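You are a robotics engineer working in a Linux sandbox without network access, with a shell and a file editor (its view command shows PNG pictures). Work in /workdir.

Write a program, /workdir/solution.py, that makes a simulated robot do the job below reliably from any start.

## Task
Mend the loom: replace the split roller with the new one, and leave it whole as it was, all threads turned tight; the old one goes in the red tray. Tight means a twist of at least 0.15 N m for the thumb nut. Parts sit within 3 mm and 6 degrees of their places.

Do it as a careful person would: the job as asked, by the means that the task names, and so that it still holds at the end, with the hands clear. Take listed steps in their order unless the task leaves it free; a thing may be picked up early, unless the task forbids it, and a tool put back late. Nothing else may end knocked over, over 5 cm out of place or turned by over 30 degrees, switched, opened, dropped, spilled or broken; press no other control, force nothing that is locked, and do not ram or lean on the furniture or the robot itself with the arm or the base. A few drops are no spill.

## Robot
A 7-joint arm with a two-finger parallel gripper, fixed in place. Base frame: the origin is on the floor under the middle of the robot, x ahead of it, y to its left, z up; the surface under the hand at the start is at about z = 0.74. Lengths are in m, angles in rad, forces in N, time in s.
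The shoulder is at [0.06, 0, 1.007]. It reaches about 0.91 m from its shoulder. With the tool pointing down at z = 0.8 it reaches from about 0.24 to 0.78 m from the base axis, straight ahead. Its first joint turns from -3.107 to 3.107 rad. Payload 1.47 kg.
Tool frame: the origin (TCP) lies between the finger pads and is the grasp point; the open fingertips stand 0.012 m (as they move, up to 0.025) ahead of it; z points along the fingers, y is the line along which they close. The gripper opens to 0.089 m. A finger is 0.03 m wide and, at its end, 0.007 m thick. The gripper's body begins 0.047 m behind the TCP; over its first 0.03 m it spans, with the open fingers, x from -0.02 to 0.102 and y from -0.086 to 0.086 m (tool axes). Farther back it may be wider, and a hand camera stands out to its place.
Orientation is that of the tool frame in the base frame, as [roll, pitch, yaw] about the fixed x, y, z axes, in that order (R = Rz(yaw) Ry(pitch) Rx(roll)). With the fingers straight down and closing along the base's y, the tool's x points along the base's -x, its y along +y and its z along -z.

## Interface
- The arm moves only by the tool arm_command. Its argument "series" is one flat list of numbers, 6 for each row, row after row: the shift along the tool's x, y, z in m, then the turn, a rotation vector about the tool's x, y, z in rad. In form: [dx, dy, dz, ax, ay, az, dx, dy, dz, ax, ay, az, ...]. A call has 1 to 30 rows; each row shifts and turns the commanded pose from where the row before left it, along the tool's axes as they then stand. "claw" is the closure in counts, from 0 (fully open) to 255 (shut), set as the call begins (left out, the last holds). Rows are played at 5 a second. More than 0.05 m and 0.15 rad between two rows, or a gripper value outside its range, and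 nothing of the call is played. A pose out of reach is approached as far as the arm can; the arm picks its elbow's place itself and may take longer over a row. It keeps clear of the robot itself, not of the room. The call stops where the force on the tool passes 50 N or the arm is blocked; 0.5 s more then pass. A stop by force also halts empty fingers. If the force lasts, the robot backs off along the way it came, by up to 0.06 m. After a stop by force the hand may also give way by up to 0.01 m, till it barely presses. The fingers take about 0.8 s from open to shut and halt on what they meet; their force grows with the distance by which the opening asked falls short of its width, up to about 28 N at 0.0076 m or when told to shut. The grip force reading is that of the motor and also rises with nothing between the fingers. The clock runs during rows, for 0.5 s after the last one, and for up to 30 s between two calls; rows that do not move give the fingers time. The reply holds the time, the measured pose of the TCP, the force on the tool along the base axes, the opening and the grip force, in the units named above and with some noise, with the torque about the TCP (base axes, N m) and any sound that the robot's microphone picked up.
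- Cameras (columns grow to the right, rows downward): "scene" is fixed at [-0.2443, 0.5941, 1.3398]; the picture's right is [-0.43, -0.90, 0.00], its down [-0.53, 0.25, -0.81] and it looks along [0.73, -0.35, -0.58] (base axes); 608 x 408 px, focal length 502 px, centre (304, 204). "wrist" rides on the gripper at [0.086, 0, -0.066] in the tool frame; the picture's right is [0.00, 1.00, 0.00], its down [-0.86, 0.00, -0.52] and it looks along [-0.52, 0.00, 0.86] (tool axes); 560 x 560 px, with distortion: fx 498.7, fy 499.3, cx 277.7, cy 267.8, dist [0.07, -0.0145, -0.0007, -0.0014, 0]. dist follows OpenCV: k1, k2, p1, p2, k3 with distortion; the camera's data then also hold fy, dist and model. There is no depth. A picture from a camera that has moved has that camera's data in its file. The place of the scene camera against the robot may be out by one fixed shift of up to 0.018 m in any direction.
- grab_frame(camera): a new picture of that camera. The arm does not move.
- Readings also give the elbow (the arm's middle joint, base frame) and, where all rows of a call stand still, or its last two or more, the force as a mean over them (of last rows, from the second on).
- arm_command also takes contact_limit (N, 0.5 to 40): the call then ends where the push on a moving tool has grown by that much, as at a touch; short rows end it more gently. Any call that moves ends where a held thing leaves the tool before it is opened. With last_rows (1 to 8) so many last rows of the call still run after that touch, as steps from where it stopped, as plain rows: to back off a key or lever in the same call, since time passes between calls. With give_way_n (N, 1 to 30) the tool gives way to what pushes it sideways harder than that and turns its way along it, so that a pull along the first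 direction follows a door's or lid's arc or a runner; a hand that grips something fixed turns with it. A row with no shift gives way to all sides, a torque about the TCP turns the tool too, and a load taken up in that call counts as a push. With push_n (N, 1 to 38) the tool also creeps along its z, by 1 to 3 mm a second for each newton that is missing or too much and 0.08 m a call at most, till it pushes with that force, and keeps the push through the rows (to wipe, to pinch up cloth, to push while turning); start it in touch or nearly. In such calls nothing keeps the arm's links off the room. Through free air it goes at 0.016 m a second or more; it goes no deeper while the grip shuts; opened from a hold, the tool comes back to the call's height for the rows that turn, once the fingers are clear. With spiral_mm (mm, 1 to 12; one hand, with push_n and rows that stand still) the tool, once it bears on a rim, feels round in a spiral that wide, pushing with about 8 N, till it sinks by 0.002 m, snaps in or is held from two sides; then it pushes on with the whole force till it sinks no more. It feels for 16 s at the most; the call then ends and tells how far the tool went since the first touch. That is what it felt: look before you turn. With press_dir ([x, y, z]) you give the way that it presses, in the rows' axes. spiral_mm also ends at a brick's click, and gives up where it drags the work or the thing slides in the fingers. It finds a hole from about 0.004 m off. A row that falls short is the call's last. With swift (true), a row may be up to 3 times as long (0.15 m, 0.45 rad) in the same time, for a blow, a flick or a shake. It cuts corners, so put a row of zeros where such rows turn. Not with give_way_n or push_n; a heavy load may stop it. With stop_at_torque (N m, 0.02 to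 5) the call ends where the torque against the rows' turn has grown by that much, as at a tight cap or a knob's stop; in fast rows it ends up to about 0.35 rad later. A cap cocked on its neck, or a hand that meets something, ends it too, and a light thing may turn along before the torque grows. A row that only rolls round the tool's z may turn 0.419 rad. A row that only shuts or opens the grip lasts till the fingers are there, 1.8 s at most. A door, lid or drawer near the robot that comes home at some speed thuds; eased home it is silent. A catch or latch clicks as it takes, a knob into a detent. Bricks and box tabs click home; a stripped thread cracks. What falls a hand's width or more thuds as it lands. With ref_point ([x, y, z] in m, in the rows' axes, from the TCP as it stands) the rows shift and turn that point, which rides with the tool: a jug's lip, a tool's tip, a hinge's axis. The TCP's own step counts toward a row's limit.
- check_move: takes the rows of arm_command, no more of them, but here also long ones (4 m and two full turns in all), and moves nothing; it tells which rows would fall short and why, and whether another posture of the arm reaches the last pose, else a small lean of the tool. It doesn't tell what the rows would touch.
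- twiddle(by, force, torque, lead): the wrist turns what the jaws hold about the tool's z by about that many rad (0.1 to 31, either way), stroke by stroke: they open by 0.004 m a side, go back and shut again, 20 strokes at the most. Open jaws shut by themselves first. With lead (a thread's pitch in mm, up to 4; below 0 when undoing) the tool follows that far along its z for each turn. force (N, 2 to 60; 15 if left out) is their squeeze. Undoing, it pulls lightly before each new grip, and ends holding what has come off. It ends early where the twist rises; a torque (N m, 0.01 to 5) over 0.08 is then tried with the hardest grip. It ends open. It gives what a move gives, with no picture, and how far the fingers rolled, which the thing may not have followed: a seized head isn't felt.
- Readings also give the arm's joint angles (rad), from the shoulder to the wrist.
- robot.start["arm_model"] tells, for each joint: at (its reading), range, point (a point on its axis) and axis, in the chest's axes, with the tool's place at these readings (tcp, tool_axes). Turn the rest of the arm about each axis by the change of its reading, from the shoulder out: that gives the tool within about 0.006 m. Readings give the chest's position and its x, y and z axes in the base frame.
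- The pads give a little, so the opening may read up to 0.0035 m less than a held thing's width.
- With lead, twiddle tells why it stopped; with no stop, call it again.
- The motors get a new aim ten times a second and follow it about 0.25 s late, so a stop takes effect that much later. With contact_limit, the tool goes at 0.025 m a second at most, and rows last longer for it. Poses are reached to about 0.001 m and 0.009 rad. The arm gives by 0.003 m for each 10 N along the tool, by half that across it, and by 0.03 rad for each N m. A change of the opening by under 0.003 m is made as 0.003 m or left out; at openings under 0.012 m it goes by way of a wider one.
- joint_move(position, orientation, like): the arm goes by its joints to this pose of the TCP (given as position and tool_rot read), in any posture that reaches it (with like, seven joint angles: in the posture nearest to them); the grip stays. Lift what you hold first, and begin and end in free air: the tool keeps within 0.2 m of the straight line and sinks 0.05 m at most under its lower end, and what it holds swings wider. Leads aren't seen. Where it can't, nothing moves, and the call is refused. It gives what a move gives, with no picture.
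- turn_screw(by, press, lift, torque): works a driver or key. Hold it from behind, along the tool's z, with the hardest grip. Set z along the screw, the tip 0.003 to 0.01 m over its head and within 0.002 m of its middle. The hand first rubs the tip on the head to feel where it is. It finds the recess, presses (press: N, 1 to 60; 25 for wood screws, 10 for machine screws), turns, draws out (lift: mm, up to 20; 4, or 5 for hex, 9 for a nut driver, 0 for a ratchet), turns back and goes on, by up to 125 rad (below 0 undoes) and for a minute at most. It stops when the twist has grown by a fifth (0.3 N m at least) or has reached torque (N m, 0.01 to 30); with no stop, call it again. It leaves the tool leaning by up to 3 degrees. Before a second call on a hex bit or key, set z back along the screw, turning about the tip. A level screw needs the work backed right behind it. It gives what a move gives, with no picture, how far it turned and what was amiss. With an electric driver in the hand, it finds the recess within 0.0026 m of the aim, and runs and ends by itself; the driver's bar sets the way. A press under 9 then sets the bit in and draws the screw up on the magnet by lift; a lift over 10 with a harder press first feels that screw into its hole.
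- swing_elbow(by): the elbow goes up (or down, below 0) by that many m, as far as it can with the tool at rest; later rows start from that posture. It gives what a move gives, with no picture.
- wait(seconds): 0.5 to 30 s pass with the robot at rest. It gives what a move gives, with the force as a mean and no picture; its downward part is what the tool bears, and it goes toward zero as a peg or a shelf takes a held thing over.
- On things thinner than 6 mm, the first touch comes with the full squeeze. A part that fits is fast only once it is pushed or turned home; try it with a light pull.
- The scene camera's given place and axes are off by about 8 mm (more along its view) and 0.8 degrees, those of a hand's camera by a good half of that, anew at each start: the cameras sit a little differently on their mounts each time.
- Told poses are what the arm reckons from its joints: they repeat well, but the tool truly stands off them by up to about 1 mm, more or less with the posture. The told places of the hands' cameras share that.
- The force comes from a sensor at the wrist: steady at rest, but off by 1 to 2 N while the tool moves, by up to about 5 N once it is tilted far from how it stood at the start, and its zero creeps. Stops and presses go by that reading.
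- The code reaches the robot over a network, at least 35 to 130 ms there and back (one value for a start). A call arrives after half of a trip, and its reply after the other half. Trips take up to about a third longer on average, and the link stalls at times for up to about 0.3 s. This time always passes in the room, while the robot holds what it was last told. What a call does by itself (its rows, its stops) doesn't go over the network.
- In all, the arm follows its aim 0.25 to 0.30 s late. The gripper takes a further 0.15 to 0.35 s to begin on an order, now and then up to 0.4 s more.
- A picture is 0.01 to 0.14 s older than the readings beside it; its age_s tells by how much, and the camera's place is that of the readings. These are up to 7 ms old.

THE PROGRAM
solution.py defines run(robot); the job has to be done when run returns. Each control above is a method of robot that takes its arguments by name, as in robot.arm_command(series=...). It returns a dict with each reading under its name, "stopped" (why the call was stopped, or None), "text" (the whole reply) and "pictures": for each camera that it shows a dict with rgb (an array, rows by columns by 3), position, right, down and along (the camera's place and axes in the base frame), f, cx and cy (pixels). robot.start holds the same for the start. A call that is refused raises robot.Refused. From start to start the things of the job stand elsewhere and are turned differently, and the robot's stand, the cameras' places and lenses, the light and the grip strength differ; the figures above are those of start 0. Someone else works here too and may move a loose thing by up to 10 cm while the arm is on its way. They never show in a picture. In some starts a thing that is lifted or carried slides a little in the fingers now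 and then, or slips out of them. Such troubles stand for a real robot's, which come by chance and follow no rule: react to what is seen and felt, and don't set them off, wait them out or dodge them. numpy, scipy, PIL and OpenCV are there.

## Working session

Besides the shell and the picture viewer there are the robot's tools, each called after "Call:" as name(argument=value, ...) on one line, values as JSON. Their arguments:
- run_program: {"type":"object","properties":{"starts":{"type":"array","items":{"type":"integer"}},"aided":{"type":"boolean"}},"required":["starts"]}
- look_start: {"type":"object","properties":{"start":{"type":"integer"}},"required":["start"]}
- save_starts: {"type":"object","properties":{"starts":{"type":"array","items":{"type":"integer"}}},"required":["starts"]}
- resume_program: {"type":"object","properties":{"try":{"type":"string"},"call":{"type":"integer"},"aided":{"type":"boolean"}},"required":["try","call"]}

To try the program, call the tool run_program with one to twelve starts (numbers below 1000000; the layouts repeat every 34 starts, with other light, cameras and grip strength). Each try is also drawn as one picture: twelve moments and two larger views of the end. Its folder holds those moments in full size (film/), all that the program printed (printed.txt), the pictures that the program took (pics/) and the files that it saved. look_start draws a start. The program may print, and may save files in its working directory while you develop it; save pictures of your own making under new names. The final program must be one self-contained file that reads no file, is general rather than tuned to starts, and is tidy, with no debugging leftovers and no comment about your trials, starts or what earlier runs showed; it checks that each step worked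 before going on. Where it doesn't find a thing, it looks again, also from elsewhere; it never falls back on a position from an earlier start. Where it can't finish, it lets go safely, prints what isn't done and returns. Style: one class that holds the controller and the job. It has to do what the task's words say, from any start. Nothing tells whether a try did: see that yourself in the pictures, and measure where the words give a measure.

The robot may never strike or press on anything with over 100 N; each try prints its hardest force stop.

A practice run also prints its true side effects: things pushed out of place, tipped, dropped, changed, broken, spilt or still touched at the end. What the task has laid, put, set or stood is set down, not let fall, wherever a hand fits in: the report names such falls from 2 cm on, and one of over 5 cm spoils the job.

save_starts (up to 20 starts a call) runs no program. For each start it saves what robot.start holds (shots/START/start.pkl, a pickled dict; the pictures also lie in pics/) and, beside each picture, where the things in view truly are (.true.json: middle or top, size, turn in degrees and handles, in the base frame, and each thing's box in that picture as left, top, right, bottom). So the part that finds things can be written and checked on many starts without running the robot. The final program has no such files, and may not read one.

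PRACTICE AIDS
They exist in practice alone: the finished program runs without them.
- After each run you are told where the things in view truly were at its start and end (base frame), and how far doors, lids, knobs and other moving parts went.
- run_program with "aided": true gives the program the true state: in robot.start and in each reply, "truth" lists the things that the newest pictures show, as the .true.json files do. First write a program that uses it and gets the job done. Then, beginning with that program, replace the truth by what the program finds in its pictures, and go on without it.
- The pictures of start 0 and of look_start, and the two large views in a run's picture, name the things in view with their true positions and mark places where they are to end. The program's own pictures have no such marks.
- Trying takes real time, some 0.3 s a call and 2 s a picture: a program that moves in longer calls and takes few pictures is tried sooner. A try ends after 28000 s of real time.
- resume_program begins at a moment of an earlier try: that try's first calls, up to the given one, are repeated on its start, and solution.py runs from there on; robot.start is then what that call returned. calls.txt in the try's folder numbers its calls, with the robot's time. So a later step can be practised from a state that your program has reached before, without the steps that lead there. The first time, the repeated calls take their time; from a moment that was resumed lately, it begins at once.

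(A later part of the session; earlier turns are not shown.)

```bash
cd /workdir && wc -l src/main.py && sed -n 1,420p src/main.py
```

```text
1395 src/main.py
"""Mend the loom: swap its split roller for the new one and turn every thumb nut tight.

Each thing is modelled by a few blocks and cylinders. The models are fitted to the edges in the
wrist camera's pictures, and they also serve to choose grasps that are in reach and clear of the rest.
Poses are 4 x 4 matrices in the base frame. A part that can be held has its origin in the middle of
its underside (a roller: on its axis), its length along y, and is gripped along x.
"""
from collections import namedtuple
from contextlib import suppress
from itertools import product
from operator import itemgetter
from types import SimpleNamespace

import cv2
import numpy as np
from scipy.spatial.transform import Rotation

X, Y, Z = np.eye(3)
MM, DEGREE, FULL_TURN = 0.001, np.pi / 180, 2 * np.pi
SIDES = (-1, 1)
STILL = [0.0] * 6
by_score = itemgetter(0)

TABLE = 0.74
BOARD_THICKNESS = 12 * MM
LOOM_BASE = 18 * MM
LOOM_HEIGHT = 90 * MM
LEAFLET_LEAN = 27 * DEGREE
BEVEL = 0.2 * MM
LEAD = 1 * MM
THREAD_TURNS = 6
TIGHT = 0.23
FULL_OPENING = 88.9 * MM
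CAMERA_TILT = 0.545
ATTEMPTS = 10


class Trouble(Exception):
    """A step did not work."""


def frame(place=(0, 0, 0), axes=np.eye(3)):
    pose = np.eye(4)
    pose[:3, :3], pose[:3, 3] = axes, place
    return pose


def turn(vector):
    return Rotation.from_rotvec(vector).as_matrix()


def turn_of(axes):
    return Rotation.from_matrix(axes).as_rotvec()


def spin(vector):
    return frame(axes=turn(vector))


def pose_of(row):
    return frame(row[:3], turn(row[3:]))


def row_of(pose):
    return np.r_[pose[:3, 3], turn_of(pose[:3, :3])]


def inverse(pose):
    return frame(-pose[:3, 3] @ pose[:3, :3], pose[:3, :3].T)


def apply(pose, points):
    return np.asarray(points, float) @ pose[:3, :3].T + pose[:3, 3]


def lifted(pose, height):
    return frame(height * Z) @ pose


def unit(vectors):
    return vectors / (np.linalg.norm(vectors, axis=-1, keepdims=True) + 1e-12)


def wrap(angle):
    return (angle + np.pi) % FULL_TURN - np.pi


def heading(vector):
    return np.arctan2(vector[1], vector[0])


def tilt_of(pose):
    return np.arccos(np.clip(pose[2, 2], -1, 1))


def levelled(pose):
    return frame(pose[:3, 3], turn(heading(pose[:3, 0]) * Z))


def downward(yaw):
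    """Axes of a tool that points down with its camera toward yaw."""
    return turn(yaw * Z) @ np.diag([1.0, -1.0, -1.0])


def lookup(image, pixels):
    pixels = np.asarray(pixels, np.float32)
    return cv2.remap(image, pixels[..., 0], pixels[..., 1], cv2.INTER_LINEAR, borderMode=cv2.BORDER_REPLICATE)


# A block, or the cylinder along the given axis that fills it.
Solid = namedtuple("Solid", "centre half axis")


def block(xs, ys, zs, axis=None):
    low, high = np.sort([xs, ys, zs]).T * MM
    return Solid((low + high) / 2, (high - low) / 2, axis)


def post(radius, zs, x=0, y=0):
    return block((x - radius, x + radius), (y - radius, y + radius), zs, axis=2)


def shaft(radius, ys, z=0):
    return block((-radius, radius), ys, (z - radius, z + radius), axis=1)


def outline(solid, eye, spacing):
    """Points and directions of a solid's edges, and of its contour as seen from eye."""
    half, lines, points, ways = solid.half - BEVEL, [], [], []
    if solid.axis is None:
        lines = [(k, np.roll([0, a, b], k) * half) for k, a, b in product(range(3), SIDES, SIDES)]
    else:
        along, first, second = np.roll(np.eye(3), -solid.axis, axis=0)
        radius = half @ first
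        angles = np.linspace(0, FULL_TURN, max(12, int(FULL_TURN * radius / spacing)), endpoint=False)
        spokes = np.outer(np.cos(angles), first) + np.outer(np.sin(angles), second)
        sight = (eye - solid.centre) * (1 - along)
        slant = min(radius / (np.linalg.norm(sight) + 1e-9), 1)
        for side in SIDES:
            points.append(radius * spokes + side * half * along)
            ways.append(np.cross(along, spokes))
            spoke = slant * unit(sight) + side * np.sqrt(1 - slant ** 2) * np.cross(along, unit(sight))
            lines.append((solid.axis, radius * spoke))
    for k, middle in lines:
        count = int(2 * half[k] / spacing)
        points.append(middle + np.outer((np.arange(count) - (count - 1) / 2) * spacing, np.eye(3)[k]))
        ways.append(np.tile(np.eye(3)[k], (count, 1)))
    return solid.centre + np.vstack(points), np.vstack(ways)


def hides(solid, points, eye):
    """Which of the points lie behind or inside the solid as seen from eye."""
    origin, sight, half = points - solid.centre, eye - points + 1e-9, solid.half - 1.7 * BEVEL
    ends = np.array([-half - origin, half - origin]) / sight
    enter, leave = ends.min(0), ends.max(0)
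    if solid.axis is not None:
        plane = np.arange(3) != solid.axis
        origin, sight = origin[:, plane], sight[:, plane]
        square = (sight ** 2).sum(1)
        middle = -(origin * sight).sum(1) / square
        spread = middle ** 2 - ((origin ** 2).sum(1) - half[plane][0] ** 2) / square
        root = np.sign(spread) * np.sqrt(abs(spread))
        enter[:, plane], leave[:, plane] = (middle - root)[:, None], (middle + root)[:, None]
    return np.maximum(enter.max(1), 0) < np.minimum(leave.min(1), 1)


def distance(solids, points):
    """Signed distance of each point from the nearest of the solids."""
    gaps = []
    for solid in solids:
        offset = abs(points - solid.centre)
        if solid.axis is not None:
            plane = np.arange(3) != solid.axis
            offset[..., plane] = np.linalg.norm(offset[..., plane], axis=-1, keepdims=True) * [1, 0]
        beyond = offset - solid.half
        gaps.append(np.linalg.norm(np.maximum(beyond, 0), axis=-1) + np.minimum(beyond.max(-1), 0))
    return np.min(gaps, axis=0)


def filling(solids, counts):
    """A lattice of points through each solid's bounding block."""
    lattice = np.array(list(product(*(np.linspace(-1, 1, count) for count in counts))))
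    return np.vstack([solid.centre + solid.half * lattice for solid in solids])


def finger_reach(opening):
    """How far the fingertips stand ahead of the TCP."""
    return np.interp(opening / MM, [26, 36, 45, 60, 89], [24.8, 24.2, 23.3, 20.8, 12]) * MM


def head_height(tilt):
    """How high the middle of a nut's head is when the nut lies on the ground at that tilt."""
    return max(12.2 * np.sin(tilt) + 4.6 * abs(np.cos(tilt)), 7 * np.sin(tilt) + 11 * np.cos(tilt)) * MM


def fingers(opening, reach):
    """The blocks that make up the fingers, in the tool's frame, the two tips first."""
    half, tip = opening / 2 / MM, reach / MM
    return [block((-15, 15), (side * half, side * (half + thickness)), (tip - far, tip - near))
            for near, far, thickness in ((0, 20, 7), (20, 42, 13), (42, 52, 24), (52, 75, 38)) for side in SIDES]


def hand_points(opening, width):
    """Points of the hand, in the tool's frame, while it closes from opening to width."""
    half = opening / 2 / MM + 42
    body, wrist = block((-20, 102), (-half, half), (-77, -47)), block((-45, 45), (-45, 45), (-250, -90))
    blocks = fingers(opening, finger_reach(width))
    return np.vstack([filling(blocks[:2], (16, 5, 3)), filling(blocks[2:], (5, 3, 4)), filling([body, wrist], (10, 10, 4))])


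CHEEK = (((64, 114.5), 62), ((114.5, 125.5), 36), ((125.5, 148), 62))
SHAPES = {
    "frame": [block((-148, 148), (-64, 64), (0, 18))]
    + [block(end * np.array(xs), (46 * side, 64 * side), (18, top)) for end, side, (xs, top) in product(SIDES, SIDES, CHEEK)]
    + [post(3, (62, 83), 94 * end, 55 * side) for end, side in product(SIDES, SIDES)],
    "bar": [block((-8, 8), (-44, 44), (0, 12)), shaft(3, (-34, 34), 15)]
    + [block((-32, 32), (44 * side, 66 * side), (0, 12)) for side in SIDES]
    + [post(3.6, (11, 12), 0, 55 * side) for side in SIDES],
    "nut": [post(7, (0, 6.5)), post(12.7, (6.5, 15.5)), post(3, (15, 16))],
    "roller": [shaft(14, (-43.5, 43.5)), shaft(14, (-1.7, 1.7)), shaft(5, (-64, -43.5)), shaft(5, (43.5, 64))],
    "tray": [block((-50, 50), (-85, 85), (0, 4))]
    + [block((47 * side, 50 * side), (-85, 85), (4, 22)) for side in SIDES]
    + [block((-47, 47), (82 * side, 85 * side), (4, 22)) for side in SIDES],
    "board": [block((-340, 340), (-150, 150), (-12, 0)), block((-334, 334), (-144, 144), (-1, 0))],
}
EXTENTS = {kind: np.max([abs(solid.centre) + solid.half for solid in solids], axis=0) for kind, solids in SHAPES.items()}
# The tray is smoothly rounded: only the straight stretches of its rim show as edges.
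OUTLINES = {**SHAPES, "tray": [block((47 * side, 50 * side), (-77, 77), (21, 22)) for side in SIDES]
            + [block((-42, 42), (82 * side, 85 * side), (21, 22)) for side in SIDES]}

# level: height of the telling cross-section; red, yellow: ranges of log(R / G) and log(G / B).
Look = namedtuple("Look", "level red yellow")
LOOKS = {
    "bar": Look(11 * MM, (0.18, 0.6), (0.05, 0.6)),
    "nut": Look(11 * MM, (-0.05, 0.7), (0.55, 3)),
    "roller": Look(0, (-0.05, 0.33), (-0.05, 0.6)),
    "tray": Look(21 * MM, (0.55, 3), (-0.3, 0.5)),
    "board": Look(0, (-1, -0.03), (-0.2, 0.6)),
}
# Brightness counts for less than hue in an edge, since shadows and wood grain change mainly the former.
CONTRAST = np.array([[0.3, 0.3, 0.3], [1.0, -1.0, 0.0], [0.4, 0.4, -0.8]], np.float32).T

# level: height of the gripped spot; rest: height of the origin over what the part lies on;
# entry: height over its seat at which the part first meets the loom; depths: how far the fingertips pass the spot.
Handling = namedtuple("Handling", "width level rest entry depths pitches offsets")
HANDLING = {
    "bar": Handling(16 * MM, 6 * MM, 0, 21 * MM, (3.5,), (0, 6, 14, -14, 24, -24), (0, -18, 18)),
    "nut": Handling(25 * MM, 11 * MM, 0, 3 * MM, (7.5,), (0, 6, 10, 14, -14, 20, 30), (0, 6, -6)),
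    "roller": Handling(28 * MM, 0, 14 * MM, 35 * MM, (9, 6, 4), (0, 8, -8, 16, -16, 24, 32), (0, -16, 16)),
}
# Tilts of a nut's axis, in degrees: at which it lies by itself, and at which it is let go on its way back to upright.
NUT_RESTS, NUT_STAGES = (0, 52, 90, 180), (0, 52, 106)
Grip = namedtuple("Grip", "cost pose opening")
# Steps back from a grip: till the fingers are clear of the part, and till the camera sees it well.
CLEAR, HOVER = frame(-25 * MM * Z), frame(-60 * MM * Z)
# Where to try, round the place that the pictures give, till a part goes in.
PROBES = [1.1 * MM * np.array([x, y, 0]) for a, b in ((0, 1), (1, 1), (0, 2), (1, 2), (2, 1))
          for x, y in ((0, 0), (a, b), (-a, -b), (b, -a), (-b, a))]
# Ways to turn a nut, in degrees: how far the hand leans to gain reach, and the sweep of one stroke.
STROKES = ((0, 240), (6, 135), (10, 135), (14, 135), (14, 90), (20, 90))


class LoomMender:
    """Holds what is known of the scene, and sees, moves and does the job by it."""

    def __init__(self, robot):
        self.robot = robot
        self.reading = robot.start
        self.aim = self.tool()
        self.mount = inverse(self.aim) @ self.told_camera(robot.start["pictures"]["wrist"])
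        self.camera_error = np.eye(4)
        arm = robot.start["arm_model"]
        joints, last_axis = np.array(arm["point"]), np.array(arm["axis"][6])
        hand = np.array(arm["tcp"]) - joints[5]
        self.shoulder = joints[1] + robot.start["chest position"]
        self.arm_length = np.linalg.norm(joints[3] - joints[1]) + np.linalg.norm(joints[5] - joints[3])
        self.hand_length, self.hand_offset = abs(hand @ last_axis), np.linalg.norm(np.cross(hand, last_axis))
        self.parts, self.failed = [], []
        self.board = self.loom = self.tray = self.old = self.new = self.end = None
        self.bars, self.nuts = {}, {}
        self.held = self.in_hand = self.grip = self.stud = None
        self.idle_torque = 0.0

    # ---------------------------------------------------------------- the scene

    def add(self, name, kind, pose=None, seat=None):
        """Enters a part; one that sits in the loom has a seat, its pose in the loom's frame."""
        pose = pose if seat is None else self.loom.pose @ seat
        part = SimpleNamespace(name=name, kind=kind, pose=pose, seat=seat, home=seat, lost=False)
        self.parts.append(part)
        return part

    def others(self, *parts):
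        return [other for other in self.parts if other.pose is not None and all(other is not part for part in parts)]

    def assembly(self):
        return [self.loom] + [part for part in self.parts if part.seat is not None]

    def felt(self):
        return self.loom.pose[2, 3] if self.loom else TABLE + BOARD_THICKNESS

    def room(self, points, parts, enough=30 * MM):
        """Least distance of the points from the parts, or enough if they are farther off than that."""
        gap = enough
        for part in parts:
            local, solids = apply(inverse(part.pose), points), SHAPES[part.kind]
            near = local[np.all(abs(local) < EXTENTS[part.kind] + enough, axis=1)]
            if len(near):
                gap = min(gap, distance(solids, near).min())
        return gap

    def clearance(self, points, enough, *ignored):
        """Least distance of the points from the things, the table and the leaflet that leans back behind them."""
        to_board = inverse(self.board.pose)
        foot = max([0.17] + [apply(to_board @ part.pose, filling(SHAPES["roller"], (2, 2, 2)))[:, 1].max()
                             for part in self.others(self.held) if part.kind == "roller"])
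        height = points[:, 2] - self.felt() + BOARD_THICKNESS
        leaflet = (foot - apply(to_board, points)[:, 1]) * np.cos(LEAFLET_LEAN) + height * np.sin(LEAFLET_LEAN)
        return min(height.min(), leaflet.min(), self.room(points, self.others(*ignored), enough))

    # ---------------------------------------------------------------- pictures

    def told_camera(self, picture):
        axes = np.array([picture[name] for name in ("right", "down", "along")]).T
        return frame(picture["position"], Rotation.from_matrix(axes).as_matrix())

    def view_of(self, picture):
        told = self.told_camera(picture)
        return SimpleNamespace(rgb=cv2.GaussianBlur(picture["rgb"].astype(np.float32), (0, 0), 0.9), lens=picture,
                               told=told, tool=told @ inverse(self.mount), opening=self.reading["grip_width"])

    def snap(self):
        return self.view_of(self.robot.grab_frame(camera="wrist")["pictures"]["wrist"])

    def camera(self, view):
        return view.told @ self.camera_error

    def project(self, view, points, camera=None):
        local = apply(inverse(self.camera(view) if camera is None else camera), points)
        x, y = np.moveaxis(local[..., :2] / np.maximum(local[..., 2:], 0.01), -1, 0)
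        k1, k2, p1, p2, k3 = view.lens["dist"]
        square = np.minimum(x * x + y * y, 1)
        radial = 1 + square * (k1 + square * (k2 + square * k3))
        column = x * radial + 2 * p1 * x * y + p2 * (square + 2 * x * x)
        row = y * radial + 2 * p2 * x * y + p1 * (square + 2 * y * y)
        return np.stack([column * view.lens["f"] + view.lens["cx"], row * view.lens["fy"] + view.lens["cy"]], -1)

    def in_picture(self, view, pixels):
        return np.all((pixels > 3) & (pixels < np.array(view.rgb.shape[1::-1]) - 4), axis=-1)

    def visible(self, view, points, parts):
        """Which points are in the picture and hidden by neither the parts nor the fingers."""
        seen = self.in_picture(view, self.project(view, points))
        own = [solid._replace(half=solid.half + 1.5 * MM) for solid in fingers(view.opening, finger_reach(view.opening))]
        for pose, solids in [(part.pose, SHAPES[part.kind]) for part in parts] + [(view.tool, own)]:
            local, eye = apply(inverse(pose), points), apply(inverse(pose), self.camera(view)[:3, 3])
            for solid in solids:
                seen[seen] = ~hides(solid, local[seen], eye)
        return seen

    def edges(self, view, parts):
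        """Points and directions of the parts' edges that should show in the picture."""
        eye, points, ways = self.camera(view)[:3, 3], [], []
        for part in parts:
            spacing = {"nut": 1.5, "board": 8}.get(part.kind, 3) * MM
            for solid in OUTLINES[part.kind]:
                local, way = outline(solid, apply(inverse(part.pose), eye), spacing)
                points.append(apply(part.pose, local))
                ways.append(way @ part.pose[:3, :3].T)
        points, ways = np.vstack(points), np.vstack(ways)
        keep = self.visible(view, points, parts + self.others(self.board, *parts))
        keep &= abs((ways * unit(points - eye)).sum(1)) < 0.95
        return points[keep], ways[keep]

    def matches(self, view, points, ways, tolerance, shift):
        """For each edge point: the nearest edge in the picture, its normal, and how good the match is (0 to 1).

        With shift, all points first move together, by up to that many pixels, to where they fit best.
        """
        reach = max(shift, int(2 * tolerance)) + 2
        pixels = self.project(view, points)
        along = unit(self.project(view, points + MM * ways) - pixels)
        across = along[:, ::-1] * [1, -1]
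        lines = pixels[:, None] + np.arange(-reach - 2, reach + 3)[:, None] * across[:, None]
        colours = sum(lookup(view.rgb, lines + k * along[:, None]) for k in (-1.5, 0, 1.5)) / 3
        strength = np.linalg.norm((colours[:, 2:] - colours[:, :-2]) @ CONTRAST, axis=2)
        strength /= colours.mean((1, 2))[:, None] + 40
        shifts = [move for move in product(range(-shift, shift + 1), repeat=2) if np.hypot(*move) <= shift]
        shifted = np.rint(across @ np.transpose(shifts)).astype(int)
        scores = np.take_along_axis(strength / (strength + 0.1), shifted + reach + 1, axis=1).sum(0)
        left, middle, right = strength[:, :-2], strength[:, 1:-1], strength[:, 2:]
        peaks = np.clip((right - left) / np.maximum(4 * middle - 2 * left - 2 * right, 1e-6), -1, 1)
        offsets = np.arange(-reach, reach + 1) + peaks
        quality = (middle >= np.maximum(left, right)) * middle ** 2 / (middle ** 2 + 0.08 ** 2)
        quality = quality * np.exp(-0.5 * ((offsets - shifted[:, [np.argmax(scores)]]) / tolerance) ** 2)
        best = np.arange(len(points)), np.argmax(quality, axis=1)
        return pixels + across * offsets[best][:, None], across, quality[best]

    def fit(self, views, parts, slack, shift=12, camera_slack=STILL):
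        """Moves the parts as one body till their edges lie on those in the pictures; returns how well they do.

        slack tells how far off the first part may be along and about its levelled axes, camera_slack the same for the camera.
        """
        pivot, starts, first_error = levelled(parts[0].pose), [part.pose for part in parts], self.camera_error
        slack, state = np.r_[slack, camera_slack], np.zeros(12)
        free = np.flatnonzero(slack)

        def motion(state):
            return pivot @ pose_of(state[:6]) @ inverse(pivot)

        def misses(state):
            moved, error = motion(state), first_error @ pose_of(state[6:])
            return np.concatenate([((self.project(view, apply(moved, points), view.told @ error) - found) * across).sum(1)
                                   for view, points, found, across, _ in pairs])

        for number, tolerance in enumerate((4, 3, 3, 2, 2, 1.5, 1.5, 1.2)):
            sighted = [(view, *self.edges(view, parts)) for view in views]
            pairs = [(view, apply(inverse(motion(state)), points), *self.matches(view, points, ways, tolerance, shift * (number < 2)))
                     for view, points, ways in sighted if len(points) > 20]
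            if not pairs:
```

```bash
cd /workdir && sed -n 420,760p src/main.py
```

```text
            if not pairs:
                return 0.0
            weights = quality = np.concatenate([pair[-1] for pair in pairs])
            miss = misses(state)
            slopes = np.array([misses(state + 1e-5 * np.eye(12)[k]) - miss for k in free]).T * slack[free] / 1e-5
            for _ in range(5):
                weighted = slopes.T * weights / 4
                change = -np.linalg.solve(weighted @ slopes + np.eye(len(free)), weighted @ miss + state[free] / slack[free])
                weights = quality / (1 + (2 * (miss + slopes @ change) / tolerance) ** 2)
            state[free] += change * slack[free]
            self.camera_error = first_error @ pose_of(state[6:])
            for part, start in zip(parts, starts):
                part.pose = motion(state) @ start
        return quality.mean()

    def coloured(self, rgb, kind):
        logs, look = np.log(rgb + 8), LOOKS[kind]
        red, yellow = logs[..., 0] - logs[..., 1], logs[..., 1] - logs[..., 2]
        return (look.red[0] < red) & (red < look.red[1]) & (look.yellow[0] < yellow) & (yellow < look.yellow[1])

    def colour_share(self, view, part):
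        """The share of the part's cross-section that shows in its colour."""
        solids = SHAPES[part.kind]
        local = filling(solids, (6, 6, 1)) * [1, 1, 0] + LOOKS[part.kind].level * Z
        points = apply(part.pose, local[distance(solids, local) < -0.5 * MM])
        points = points[self.visible(view, points, self.others(part, self.board))]
        return self.coloured(lookup(view.rgb, self.project(view, points)[None]), part.kind).mean() if len(points) else 0.0

    def has_ring(self, view, roller):
        """Whether the brass ring, which is poor in blue, shows round the roller's middle."""
        angles = np.linspace(-0.8, 0.8, 11)
        arcs = [np.c_[14 * np.sin(angles), np.full(11, y), 14 * np.cos(angles)] * MM for y in range(-8, 9)]
        blue = lookup(view.rgb, self.project(view, apply(roller.pose, arcs)))[..., 2] + 8
        return np.median(np.minimum(blue[:-10], blue[10:]) / blue[5:-5], axis=1).max() > 1.15

    def confirm(self, views, part, slack, shift=12):
        """Fits a single part; if the pictures do not bear it out, it is left where it was and 0 is returned."""
        before = part.pose
        support = self.fit(views, [part], slack, shift)
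        if support > 0.33 and self.colour_share(views[-1], part) > 0.4:
            return support
        part.pose = before
        return 0.0

    def guesses(self, view, kind, height, count=3):
        """Level poses at that height, best first, at which the kind's outline and colour suit a picture from above."""
        level, cell, size, camera = LOOKS[kind].level, 1.5 * MM, 190, self.camera(view)
        middle = camera[:3, 3] + camera[:3, 2] * (height + level - camera[2, 3]) / camera[2, 2]
        ticks = np.arange(-size, size + 1) * cell
        grid = np.stack([*np.meshgrid(ticks, ticks), np.zeros((len(ticks),) * 2)], -1)
        pixels = self.project(view, middle + grid)
        plan, inside = lookup(view.rgb, pixels), self.in_picture(view, pixels)
        down, right = np.gradient(plan @ CONTRAST, axis=(0, 1))
        field = ((right + 1j * down) ** 2).sum(-1) / (plan.mean(-1) + 40) ** 2
        field *= inside / (abs(field) + 0.04 ** 2)
        real, imaginary = (cv2.GaussianBlur(layer.astype(np.float32), (0, 0), 0.8) for layer in (field.real, field.imag))
        colour = self.coloured(plan, kind) & inside
        eye, known = camera[:3, 3], [part for part in self.others() if part.kind == kind]
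        colour[colour] = self.visible(view, eye + 2 * (middle + grid[colour] - eye), known)
        colour = colour.astype(np.float32)
        section = [solid._replace(half=solid.half + Z) for solid in SHAPES[kind]
                   if solid.axis != 1 and abs(solid.centre[2] - level) < solid.half[2]] or SHAPES[kind]
        extent = int(max(np.linalg.norm(abs(solid.centre[:2]) + solid.half[:2]) for solid in section) / cell) + 3
        patch = grid[size - extent:size + extent + 1, size - extent:size + extent + 1]
        yaws, scores = np.arange(0, 1 if kind == "nut" else 180, 3) * DEGREE, []
        for yaw in yaws:
            gap = distance(section, patch @ turn(yaw * Z)) / cell
            down, right = np.gradient(gap)
            rim = np.exp(-gap ** 2) * (right + 1j * down) ** 2
            edge = (cv2.filter2D(real, -1, rim.real) + cv2.filter2D(imaginary, -1, rim.imag)) / abs(rim).sum()
            scores.append(edge * cv2.filter2D(colour, -1, (gap < 0) / (gap < 0).sum()))
        best, which, poses = np.max(scores, axis=0), np.argmax(scores, axis=0), []
        while len(poses) < count and best.max() > 0.1:
            spot = np.unravel_index(np.argmax(best), best.shape)
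            poses.append(frame(middle + grid[spot] - level * Z, turn(yaws[which[spot]] * Z)))
            best[np.linalg.norm(grid - grid[spot], axis=-1) < 15 * MM] = 0
        return poses

    def postures(self, kind, pose):
        """The poses, about a level one, in which a part of that kind may have come to rest."""
        if kind == "nut":
            tilts = (0, 26, 52, 71, 90, 112, 134, 156, 180)
            angles = [(yaw, -tilt, 0) for tilt in tilts for yaw in range(0, 360 if tilt % 180 else 1, 30)]
        else:
            angles = product([0], [0] if kind == "tray" else range(-48, 49, 12), range(-36, 37, 18) if kind == "bar" else [0])
        middle = frame(LOOKS[kind].level * Z)
        return [pose @ middle @ frame(axes=axes) @ inverse(middle)
                for axes in Rotation.from_euler("ZXY", list(angles), degrees=True).as_matrix()]

    def likeness(self, views, part, pose, shift):
        """A quick measure of how well the pictures show the part in about that pose."""
        part.pose, qualities = pose, [np.zeros(30 * len(views))]
        for view in views:
            points, ways = self.edges(view, [part])
            if len(points) > 20:
                qualities.append(self.matches(view, points, ways, 2, shift)[2])
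        return np.concatenate(qualities).mean()

    def readings(self, views, part, seeds, shift):
        """The poses, each with its support, that the pictures bear out for a part near one of the level seeds."""
        postures = [pose for seed in seeds for pose in self.postures(part.kind, seed)]
        postures.sort(key=lambda pose: -self.likeness(views, part, pose, shift))
        height = 20 * MM if len(views) > 1 else 3 * MM
        slack = [10 * MM, 10 * MM, height, 0.15 * (part.kind != "tray"), 0.15 * (part.kind == "bar"), 0.15]
        found = []
        for part.pose in postures[:10]:
            support = self.confirm(views, part, slack, shift)
            if support:
                self.bed_down(part)
                support = (support + self.confirm(views, part, self.slack(part), shift=2)) / 2
                if not self.buried(part) and (part.kind != "roller" or any(self.has_ring(view, part) for view in views)):
                    found.append((support, part.pose))
        return found

    def recognise(self, views, part):
        """Searches pictures, the last one from above, for a loose part; gives it the pose that fits best, or None."""
        part.pose, stereo = None, len(views) > 1
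        heights = [0] if part.kind == "tray" else HANDLING[part.kind].rest + np.array([0, 18, 40, 65]) * MM
        seeds = [pose for height in heights for pose in self.guesses(views[-1], part.kind, self.felt() + height)]
        found = self.readings(views, part, seeds, 22 if stereo else 5)
        if found and stereo and part.kind == "nut":
            # A nut looks much the same from all sides: its tilt shows best once its place is known.
            head = frame(LOOKS["nut"].level * Z)
            found += self.readings(views, part, [levelled(max(found, key=by_score)[1] @ head) @ inverse(head)], 8)
        part.pose = max([(0.42, None)] + found, key=by_score)[1]
        return part.pose is not None

    def buried(self, part):
        """Whether the part would lie well inside another thing."""
        points = filling(SHAPES[part.kind], (3, 5, 3))
        points = apply(part.pose, points[distance(SHAPES[part.kind], points) < BEVEL])
        return points[:, 2].min() < self.felt() - BOARD_THICKNESS - 5 * MM or self.room(points, self.others(part)) < -5 * MM

    def bed_down(self, part):
        """Lays a part that is seen nearly at rest on the felt, the table or the loom's base exactly there."""
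        middle, rest = frame(LOOKS[part.kind].level * Z), LOOKS[part.kind].level
        pose, tilt = part.pose @ middle, tilt_of(part.pose)
        if part.kind == "nut":
            if abs(self.rest_of(part) * DEGREE - tilt) < 0.2:
                tilt = self.rest_of(part) * DEGREE
            pose = frame(pose[:3, 3], turn((heading(pose[:3, 2]) - np.pi / 2) * Z) @ turn(-tilt * X))
            part.pose, rest = pose @ inverse(middle), head_height(tilt)
        elif tilt < 0.05 and part.kind != "roller":
            pose = levelled(pose)
        else:
            return
        for height in self.felt() + rest + np.array([0, -BOARD_THICKNESS, LOOM_BASE]):
            if abs(pose[2, 3] - height) < 3.5 * MM:
                part.pose = lifted(pose, height - pose[2, 3]) @ inverse(middle)

    def rest_of(self, nut):
        return min(NUT_RESTS, key=lambda tilt: abs(tilt * DEGREE - tilt_of(nut.pose)))

    def slack(self, part):
        """How far a part that lies loose may be off; a roller also rests askew, on a batten or over the board's edge."""
        askew = part.kind == "roller"
        return [8 * MM, 8 * MM, (1.5 if askew else 0.1) * MM, 0.01 * askew, 0, 0.1]

    # ---------------------------------------------------------------- moving

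    def tool(self):
        return frame(self.reading["position"], Rotation.from_euler("xyz", self.reading["tool_rot"]).as_matrix())

    def outward(self, point):
        return heading(point - self.shoulder)

    def wrist(self, pose):
        """Where the wrist joint is with the tool at this pose; it stands off the tool's axis toward the shoulder."""
        flange = pose[:3, 3] - self.hand_length * pose[:3, 2]
        return flange + self.hand_offset * unit(np.cross(pose[:3, 2], np.cross(self.shoulder - flange, pose[:3, 2])))

    def spare_reach(self, pose):
        """How much the arm could still stretch, or fold, with the tool at this pose."""
        span = np.linalg.norm(self.wrist(pose) - self.shoulder)
        return min(self.arm_length - span, span - 0.22)

    def play(self, rows, **options):
        """Plays rows of any number; tells whether all ran. Raises Trouble if a held part gets lost."""
        done, start, wanted = True, self.aim, self.aim
        for first in range(0, len(rows), 30):
            series = []
            for row in rows[first:first + 30]:
                # The arm takes four decimals: what a row loses by that is made up in the next.
                wanted = wanted @ pose_of(np.array(row))
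                rounded = row_of(inverse(self.aim) @ wanted).round(4)
                self.aim = self.aim @ pose_of(rounded)
                series += rounded.tolist()
            self.reading = self.robot.arm_command(series=series, **options)
            lag = row_of(inverse(self.aim) @ self.tool())
            if self.reading["stopped"] or np.linalg.norm(lag[:3]) > 5 * MM or np.linalg.norm(lag[3:]) > 0.04:
                # After a touch the arm's own aim stays on the line of the rows; after other stops it is where the tool is.
                way = unit((self.aim - start)[:3, 3])
                on_line = frame(way * (way @ (self.tool() - start)[:3, 3])) @ start
                self.aim, done = on_line if "force on the tool changed" in str(self.reading["stopped"]) else self.tool(), False
                break
        if self.held:
            self.held.pose = self.tool() @ self.in_hand
            if self.reading["grip_width"] < 2.5 * MM:
                part, self.held = self.held, None
                part.lost = True
                raise Trouble(f"the {part.name} slipped out of the fingers")
        return done

    def coordinates(self, pose, roll=0.0):
        """Place, lean and yaw of a tool pose; the yaw is counted on as the last joint, now at roll, would turn."""
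        lean = unit(np.cross(-Z, pose[:3, 2])) * np.arccos(np.clip(-pose[2, 2], -1, 1))
        near = self.outward(pose[:3, 3]) - roll
        return np.r_[pose[:3, 3], lean, near + wrap(heading(turn(-lean) @ pose[:3, 0]) - near)]

    def rows_through(self, goals, stride=0.03):
        """Rows that lead straight from goal to goal and come to rest at each corner."""
        here, rows = self.coordinates(self.aim, self.reading["joint angles"][6]), []
        for goal in goals:
            there = self.coordinates(goal)
            if np.allclose(goal[:3, :3], turn(here[3:6]) @ downward(here[6]), atol=0.2):
                there[6] = here[6] + wrap(there[6] - here[6])
            change = there - here
            length = max(np.linalg.norm(change[:3]) / stride, (np.linalg.norm(change[3:6]) + abs(change[6])) / 0.14)
            if length > 0.2 or goal is goals[-1]:
                poses = [frame(c[:3], turn(c[3:6]) @ downward(c[6])) for c in np.linspace(here, there, int(length) + 2)]
                rows += [STILL] * bool(rows) + [row_of(inverse(a) @ b) for a, b in zip(poses, poses[1:])]
                here = there
        return rows

    def move(self, *goals, stride=0.03, **options):
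        """Goes through free air; what the tool misses its aim by there slowly corrects the reckoning."""
        if not self.play(self.rows_through(goals, stride), **options):
            raise Trouble(f"the arm did not arrive: {self.reading['stopped'] or 'out of reach'}")
        self.aim = self.aim @ pose_of(row_of(inverse(self.aim) @ self.tool()) / 6)

    def pulled_in(self, pose):
        """This pose or, if it is out of reach, one a little nearer to the robot."""
        inward = unit((self.shoulder - pose[:3, 3]) * [1, 1, 0])
        poses = [frame(step * inward) @ pose for step in np.arange(0, 60, 3) * MM]
        return max(poses, key=lambda pose: min(self.spare_reach(pose), 8 * MM))

    def raised(self, pose):
        """The nearest pose in reach above this one at which the hand and its load pass over the loom."""
        points = hand_points(self.reading["grip_width"], 0)
        if self.held:
            points = np.vstack([points, apply(self.in_hand, filling(SHAPES[self.held.kind], (2, 2, 2)))])
        return self.pulled_in(lifted(pose, max(0, self.felt() + LOOM_HEIGHT + 15 * MM - apply(pose, points)[:, 2].min())))

    def travel(self, goal, **options):
        self.move(self.raised(self.aim), self.raised(goal), goal, goal, **options)

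    def unwind(self):
        """Raises an elbow that has drifted aside; an arm that has wound itself up goes back to its first posture."""
        start = self.robot.start

        def drift():
            return abs(np.subtract(self.reading["joint angles"], start["joint angles"]))[[2, 4]].max()

        if drift() > 0.5:
            self.reading = self.robot.swing_elbow(by=0.2)
        if drift() > 1.4:
            self.play(self.rows_through([lifted(self.raised(self.aim), 0.1)]))
            with suppress(self.robot.Refused):
                self.reading = self.robot.joint_move(position=start["position"], orientation=start["tool_rot"],
                                                     like=start["joint angles"])
            self.aim = self.tool()

    def claw(self, opening):
        return int(round(255 * (1 - opening / FULL_OPENING)))

    def feel(self, goal, stride, limit=3.0):
        """Moves gently toward goal; tells whether something stood in the way, so that a second try got no farther."""
        way = unit(goal[:3, 3] - self.aim[:3, 3])
        for _ in range(5):
            before = self.tool()
            if self.play(self.rows_through([goal], stride), contact_limit=limit):
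                return False
            if (self.tool() - before)[:3, 3] @ way < 0.4 * MM:
                break
        return True

    def look(self, target, range_=0.42, yaw=None, tilt=CAMERA_TILT):
        """Aims the camera at a point, with the hand leaning as little as the reach allows, and takes a picture."""
        sideways = unit(np.cross(target - self.shoulder, Z))
        yaw = self.outward(target) if yaw is None else yaw
        for more, lean in product((0, 0.06, 0.12), sorted(np.arange(-0.6, 0.9, 0.04), key=abs)):
            axes = turn(lean * sideways) @ downward(yaw) @ turn(tilt * Y)
            pose = frame(target - axes @ apply(self.mount, (range_ + more) * Z), axes)
            if self.spare_reach(pose) > 0.02 and self.clearance(apply(pose, hand_points(FULL_OPENING, 0)), 0.03) > 0.02:
                self.move(self.raised(self.aim), pose, pose, claw=0)
                return self.snap()
        raise Trouble("there is no pose in reach from which to look")

    # ---------------------------------------------------------------- finding

    def find_board(self):
        """Places the green board roughly, by the scene camera, with its y pointing away from the robot."""
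        picture = self.robot.start["pictures"]["scene"]
        for _ in range(3):
            rgb = cv2.GaussianBlur(picture["rgb"].astype(np.float32), (0, 0), 1.2)
            green = np.log(rgb + 8) @ [-0.65, 1, -0.35] * (rgb.max(2) < 235)
            mask = (green > np.percentile(green, [50, 97]).mean()).astype(np.uint8)
            _, labels, stats, _ = cv2.connectedComponentsWithStats(cv2.morphologyEx(mask, cv2.MORPH_OPEN, np.ones((3, 3))))
            areas = np.r_[0, stats[1:, cv2.CC_STAT_AREA]]
            rows, columns = np.nonzero(areas[labels] > 0.08 * areas.max())
            rays = np.c_[columns - picture["cx"], rows - picture["cy"], np.full(len(rows), picture["f"])]
            rays = rays @ self.told_camera(picture)[:3, :3].T
            points = picture["position"] + rays * (self.felt() - picture["position"][2]) / rays[:, 2:]
            centre, size, angle = cv2.minAreaRect(points[:, :2].astype(np.float32))
            if 0.5 < max(size) < 0.8 and 0.2 < min(size) < 0.4:
                centre, yaw = np.r_[centre, self.felt()], (angle + 90 * (size[0] < size[1])) * DEGREE
                yaw += np.pi * (np.sin(self.outward(centre) - yaw) < 0)
                self.board = self.add("board", "board", frame(centre, turn(yaw * Z)))
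                return
            self.move(self.raised(frame(0.15 * Z - 0.1 * Y) @ self.aim))
            picture = self.robot.grab_frame(camera="scene")["pictures"]["scene"]
        raise Trouble("the green board is not to be seen")

    def overviews(self, first=None):
        """Yields pictures from above: of a given point, then of the board, then of the table round it."""
        if first is not None:
            yield self.look(first, 0.36)
        spots = [(0.22, 0.04), (0, 0.04), (-0.24, 0.04), (-0.42, 0), (-0.26, 0.18), (0, 0.18), (0.26, 0.18),
                 (0.42, 0), (0.22, -0.14), (0, -0.14), (-0.24, -0.14)]
        for x, y in spots:
            yield self.look(apply(self.board.pose, (x, y, 0)), yaw=heading(self.board.pose[:3, 1]))

    def place_loom(self, pose):
        self.loom.pose = pose
        for part in self.assembly()[1:]:
            part.pose = pose @ part.seat

    def recognise_loom(self, view, yaw):
        """Places the loom, pointing roughly along yaw, by a spring bar that shows in the picture."""
        height, parts, found = self.felt() + 62 * MM, self.assembly(), [(0.0, self.loom.pose)]
        for part in parts:
            part.pose = None
        probe = SimpleNamespace(kind="bar")
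        for probe.pose in self.guesses(view, "bar", height, count=2):
            for part in parts:
                part.pose = None
            self.fit([view], [probe], [5 * MM, 5 * MM, 0, 0, 0, 0.05], shift=4)
            bar = probe.pose @ spin(np.pi * (np.cos(heading(probe.pose[:3, 0]) - yaw) < 0) * Z)
            for seat in [part.seat for part in parts if part.kind == "bar"]:
                self.place_loom(bar @ inverse(seat))
                found.append((self.fit([view], parts, [5 * MM, 5 * MM, 10 * MM, 0, 0, 0.03], shift=4), self.loom.pose))
```

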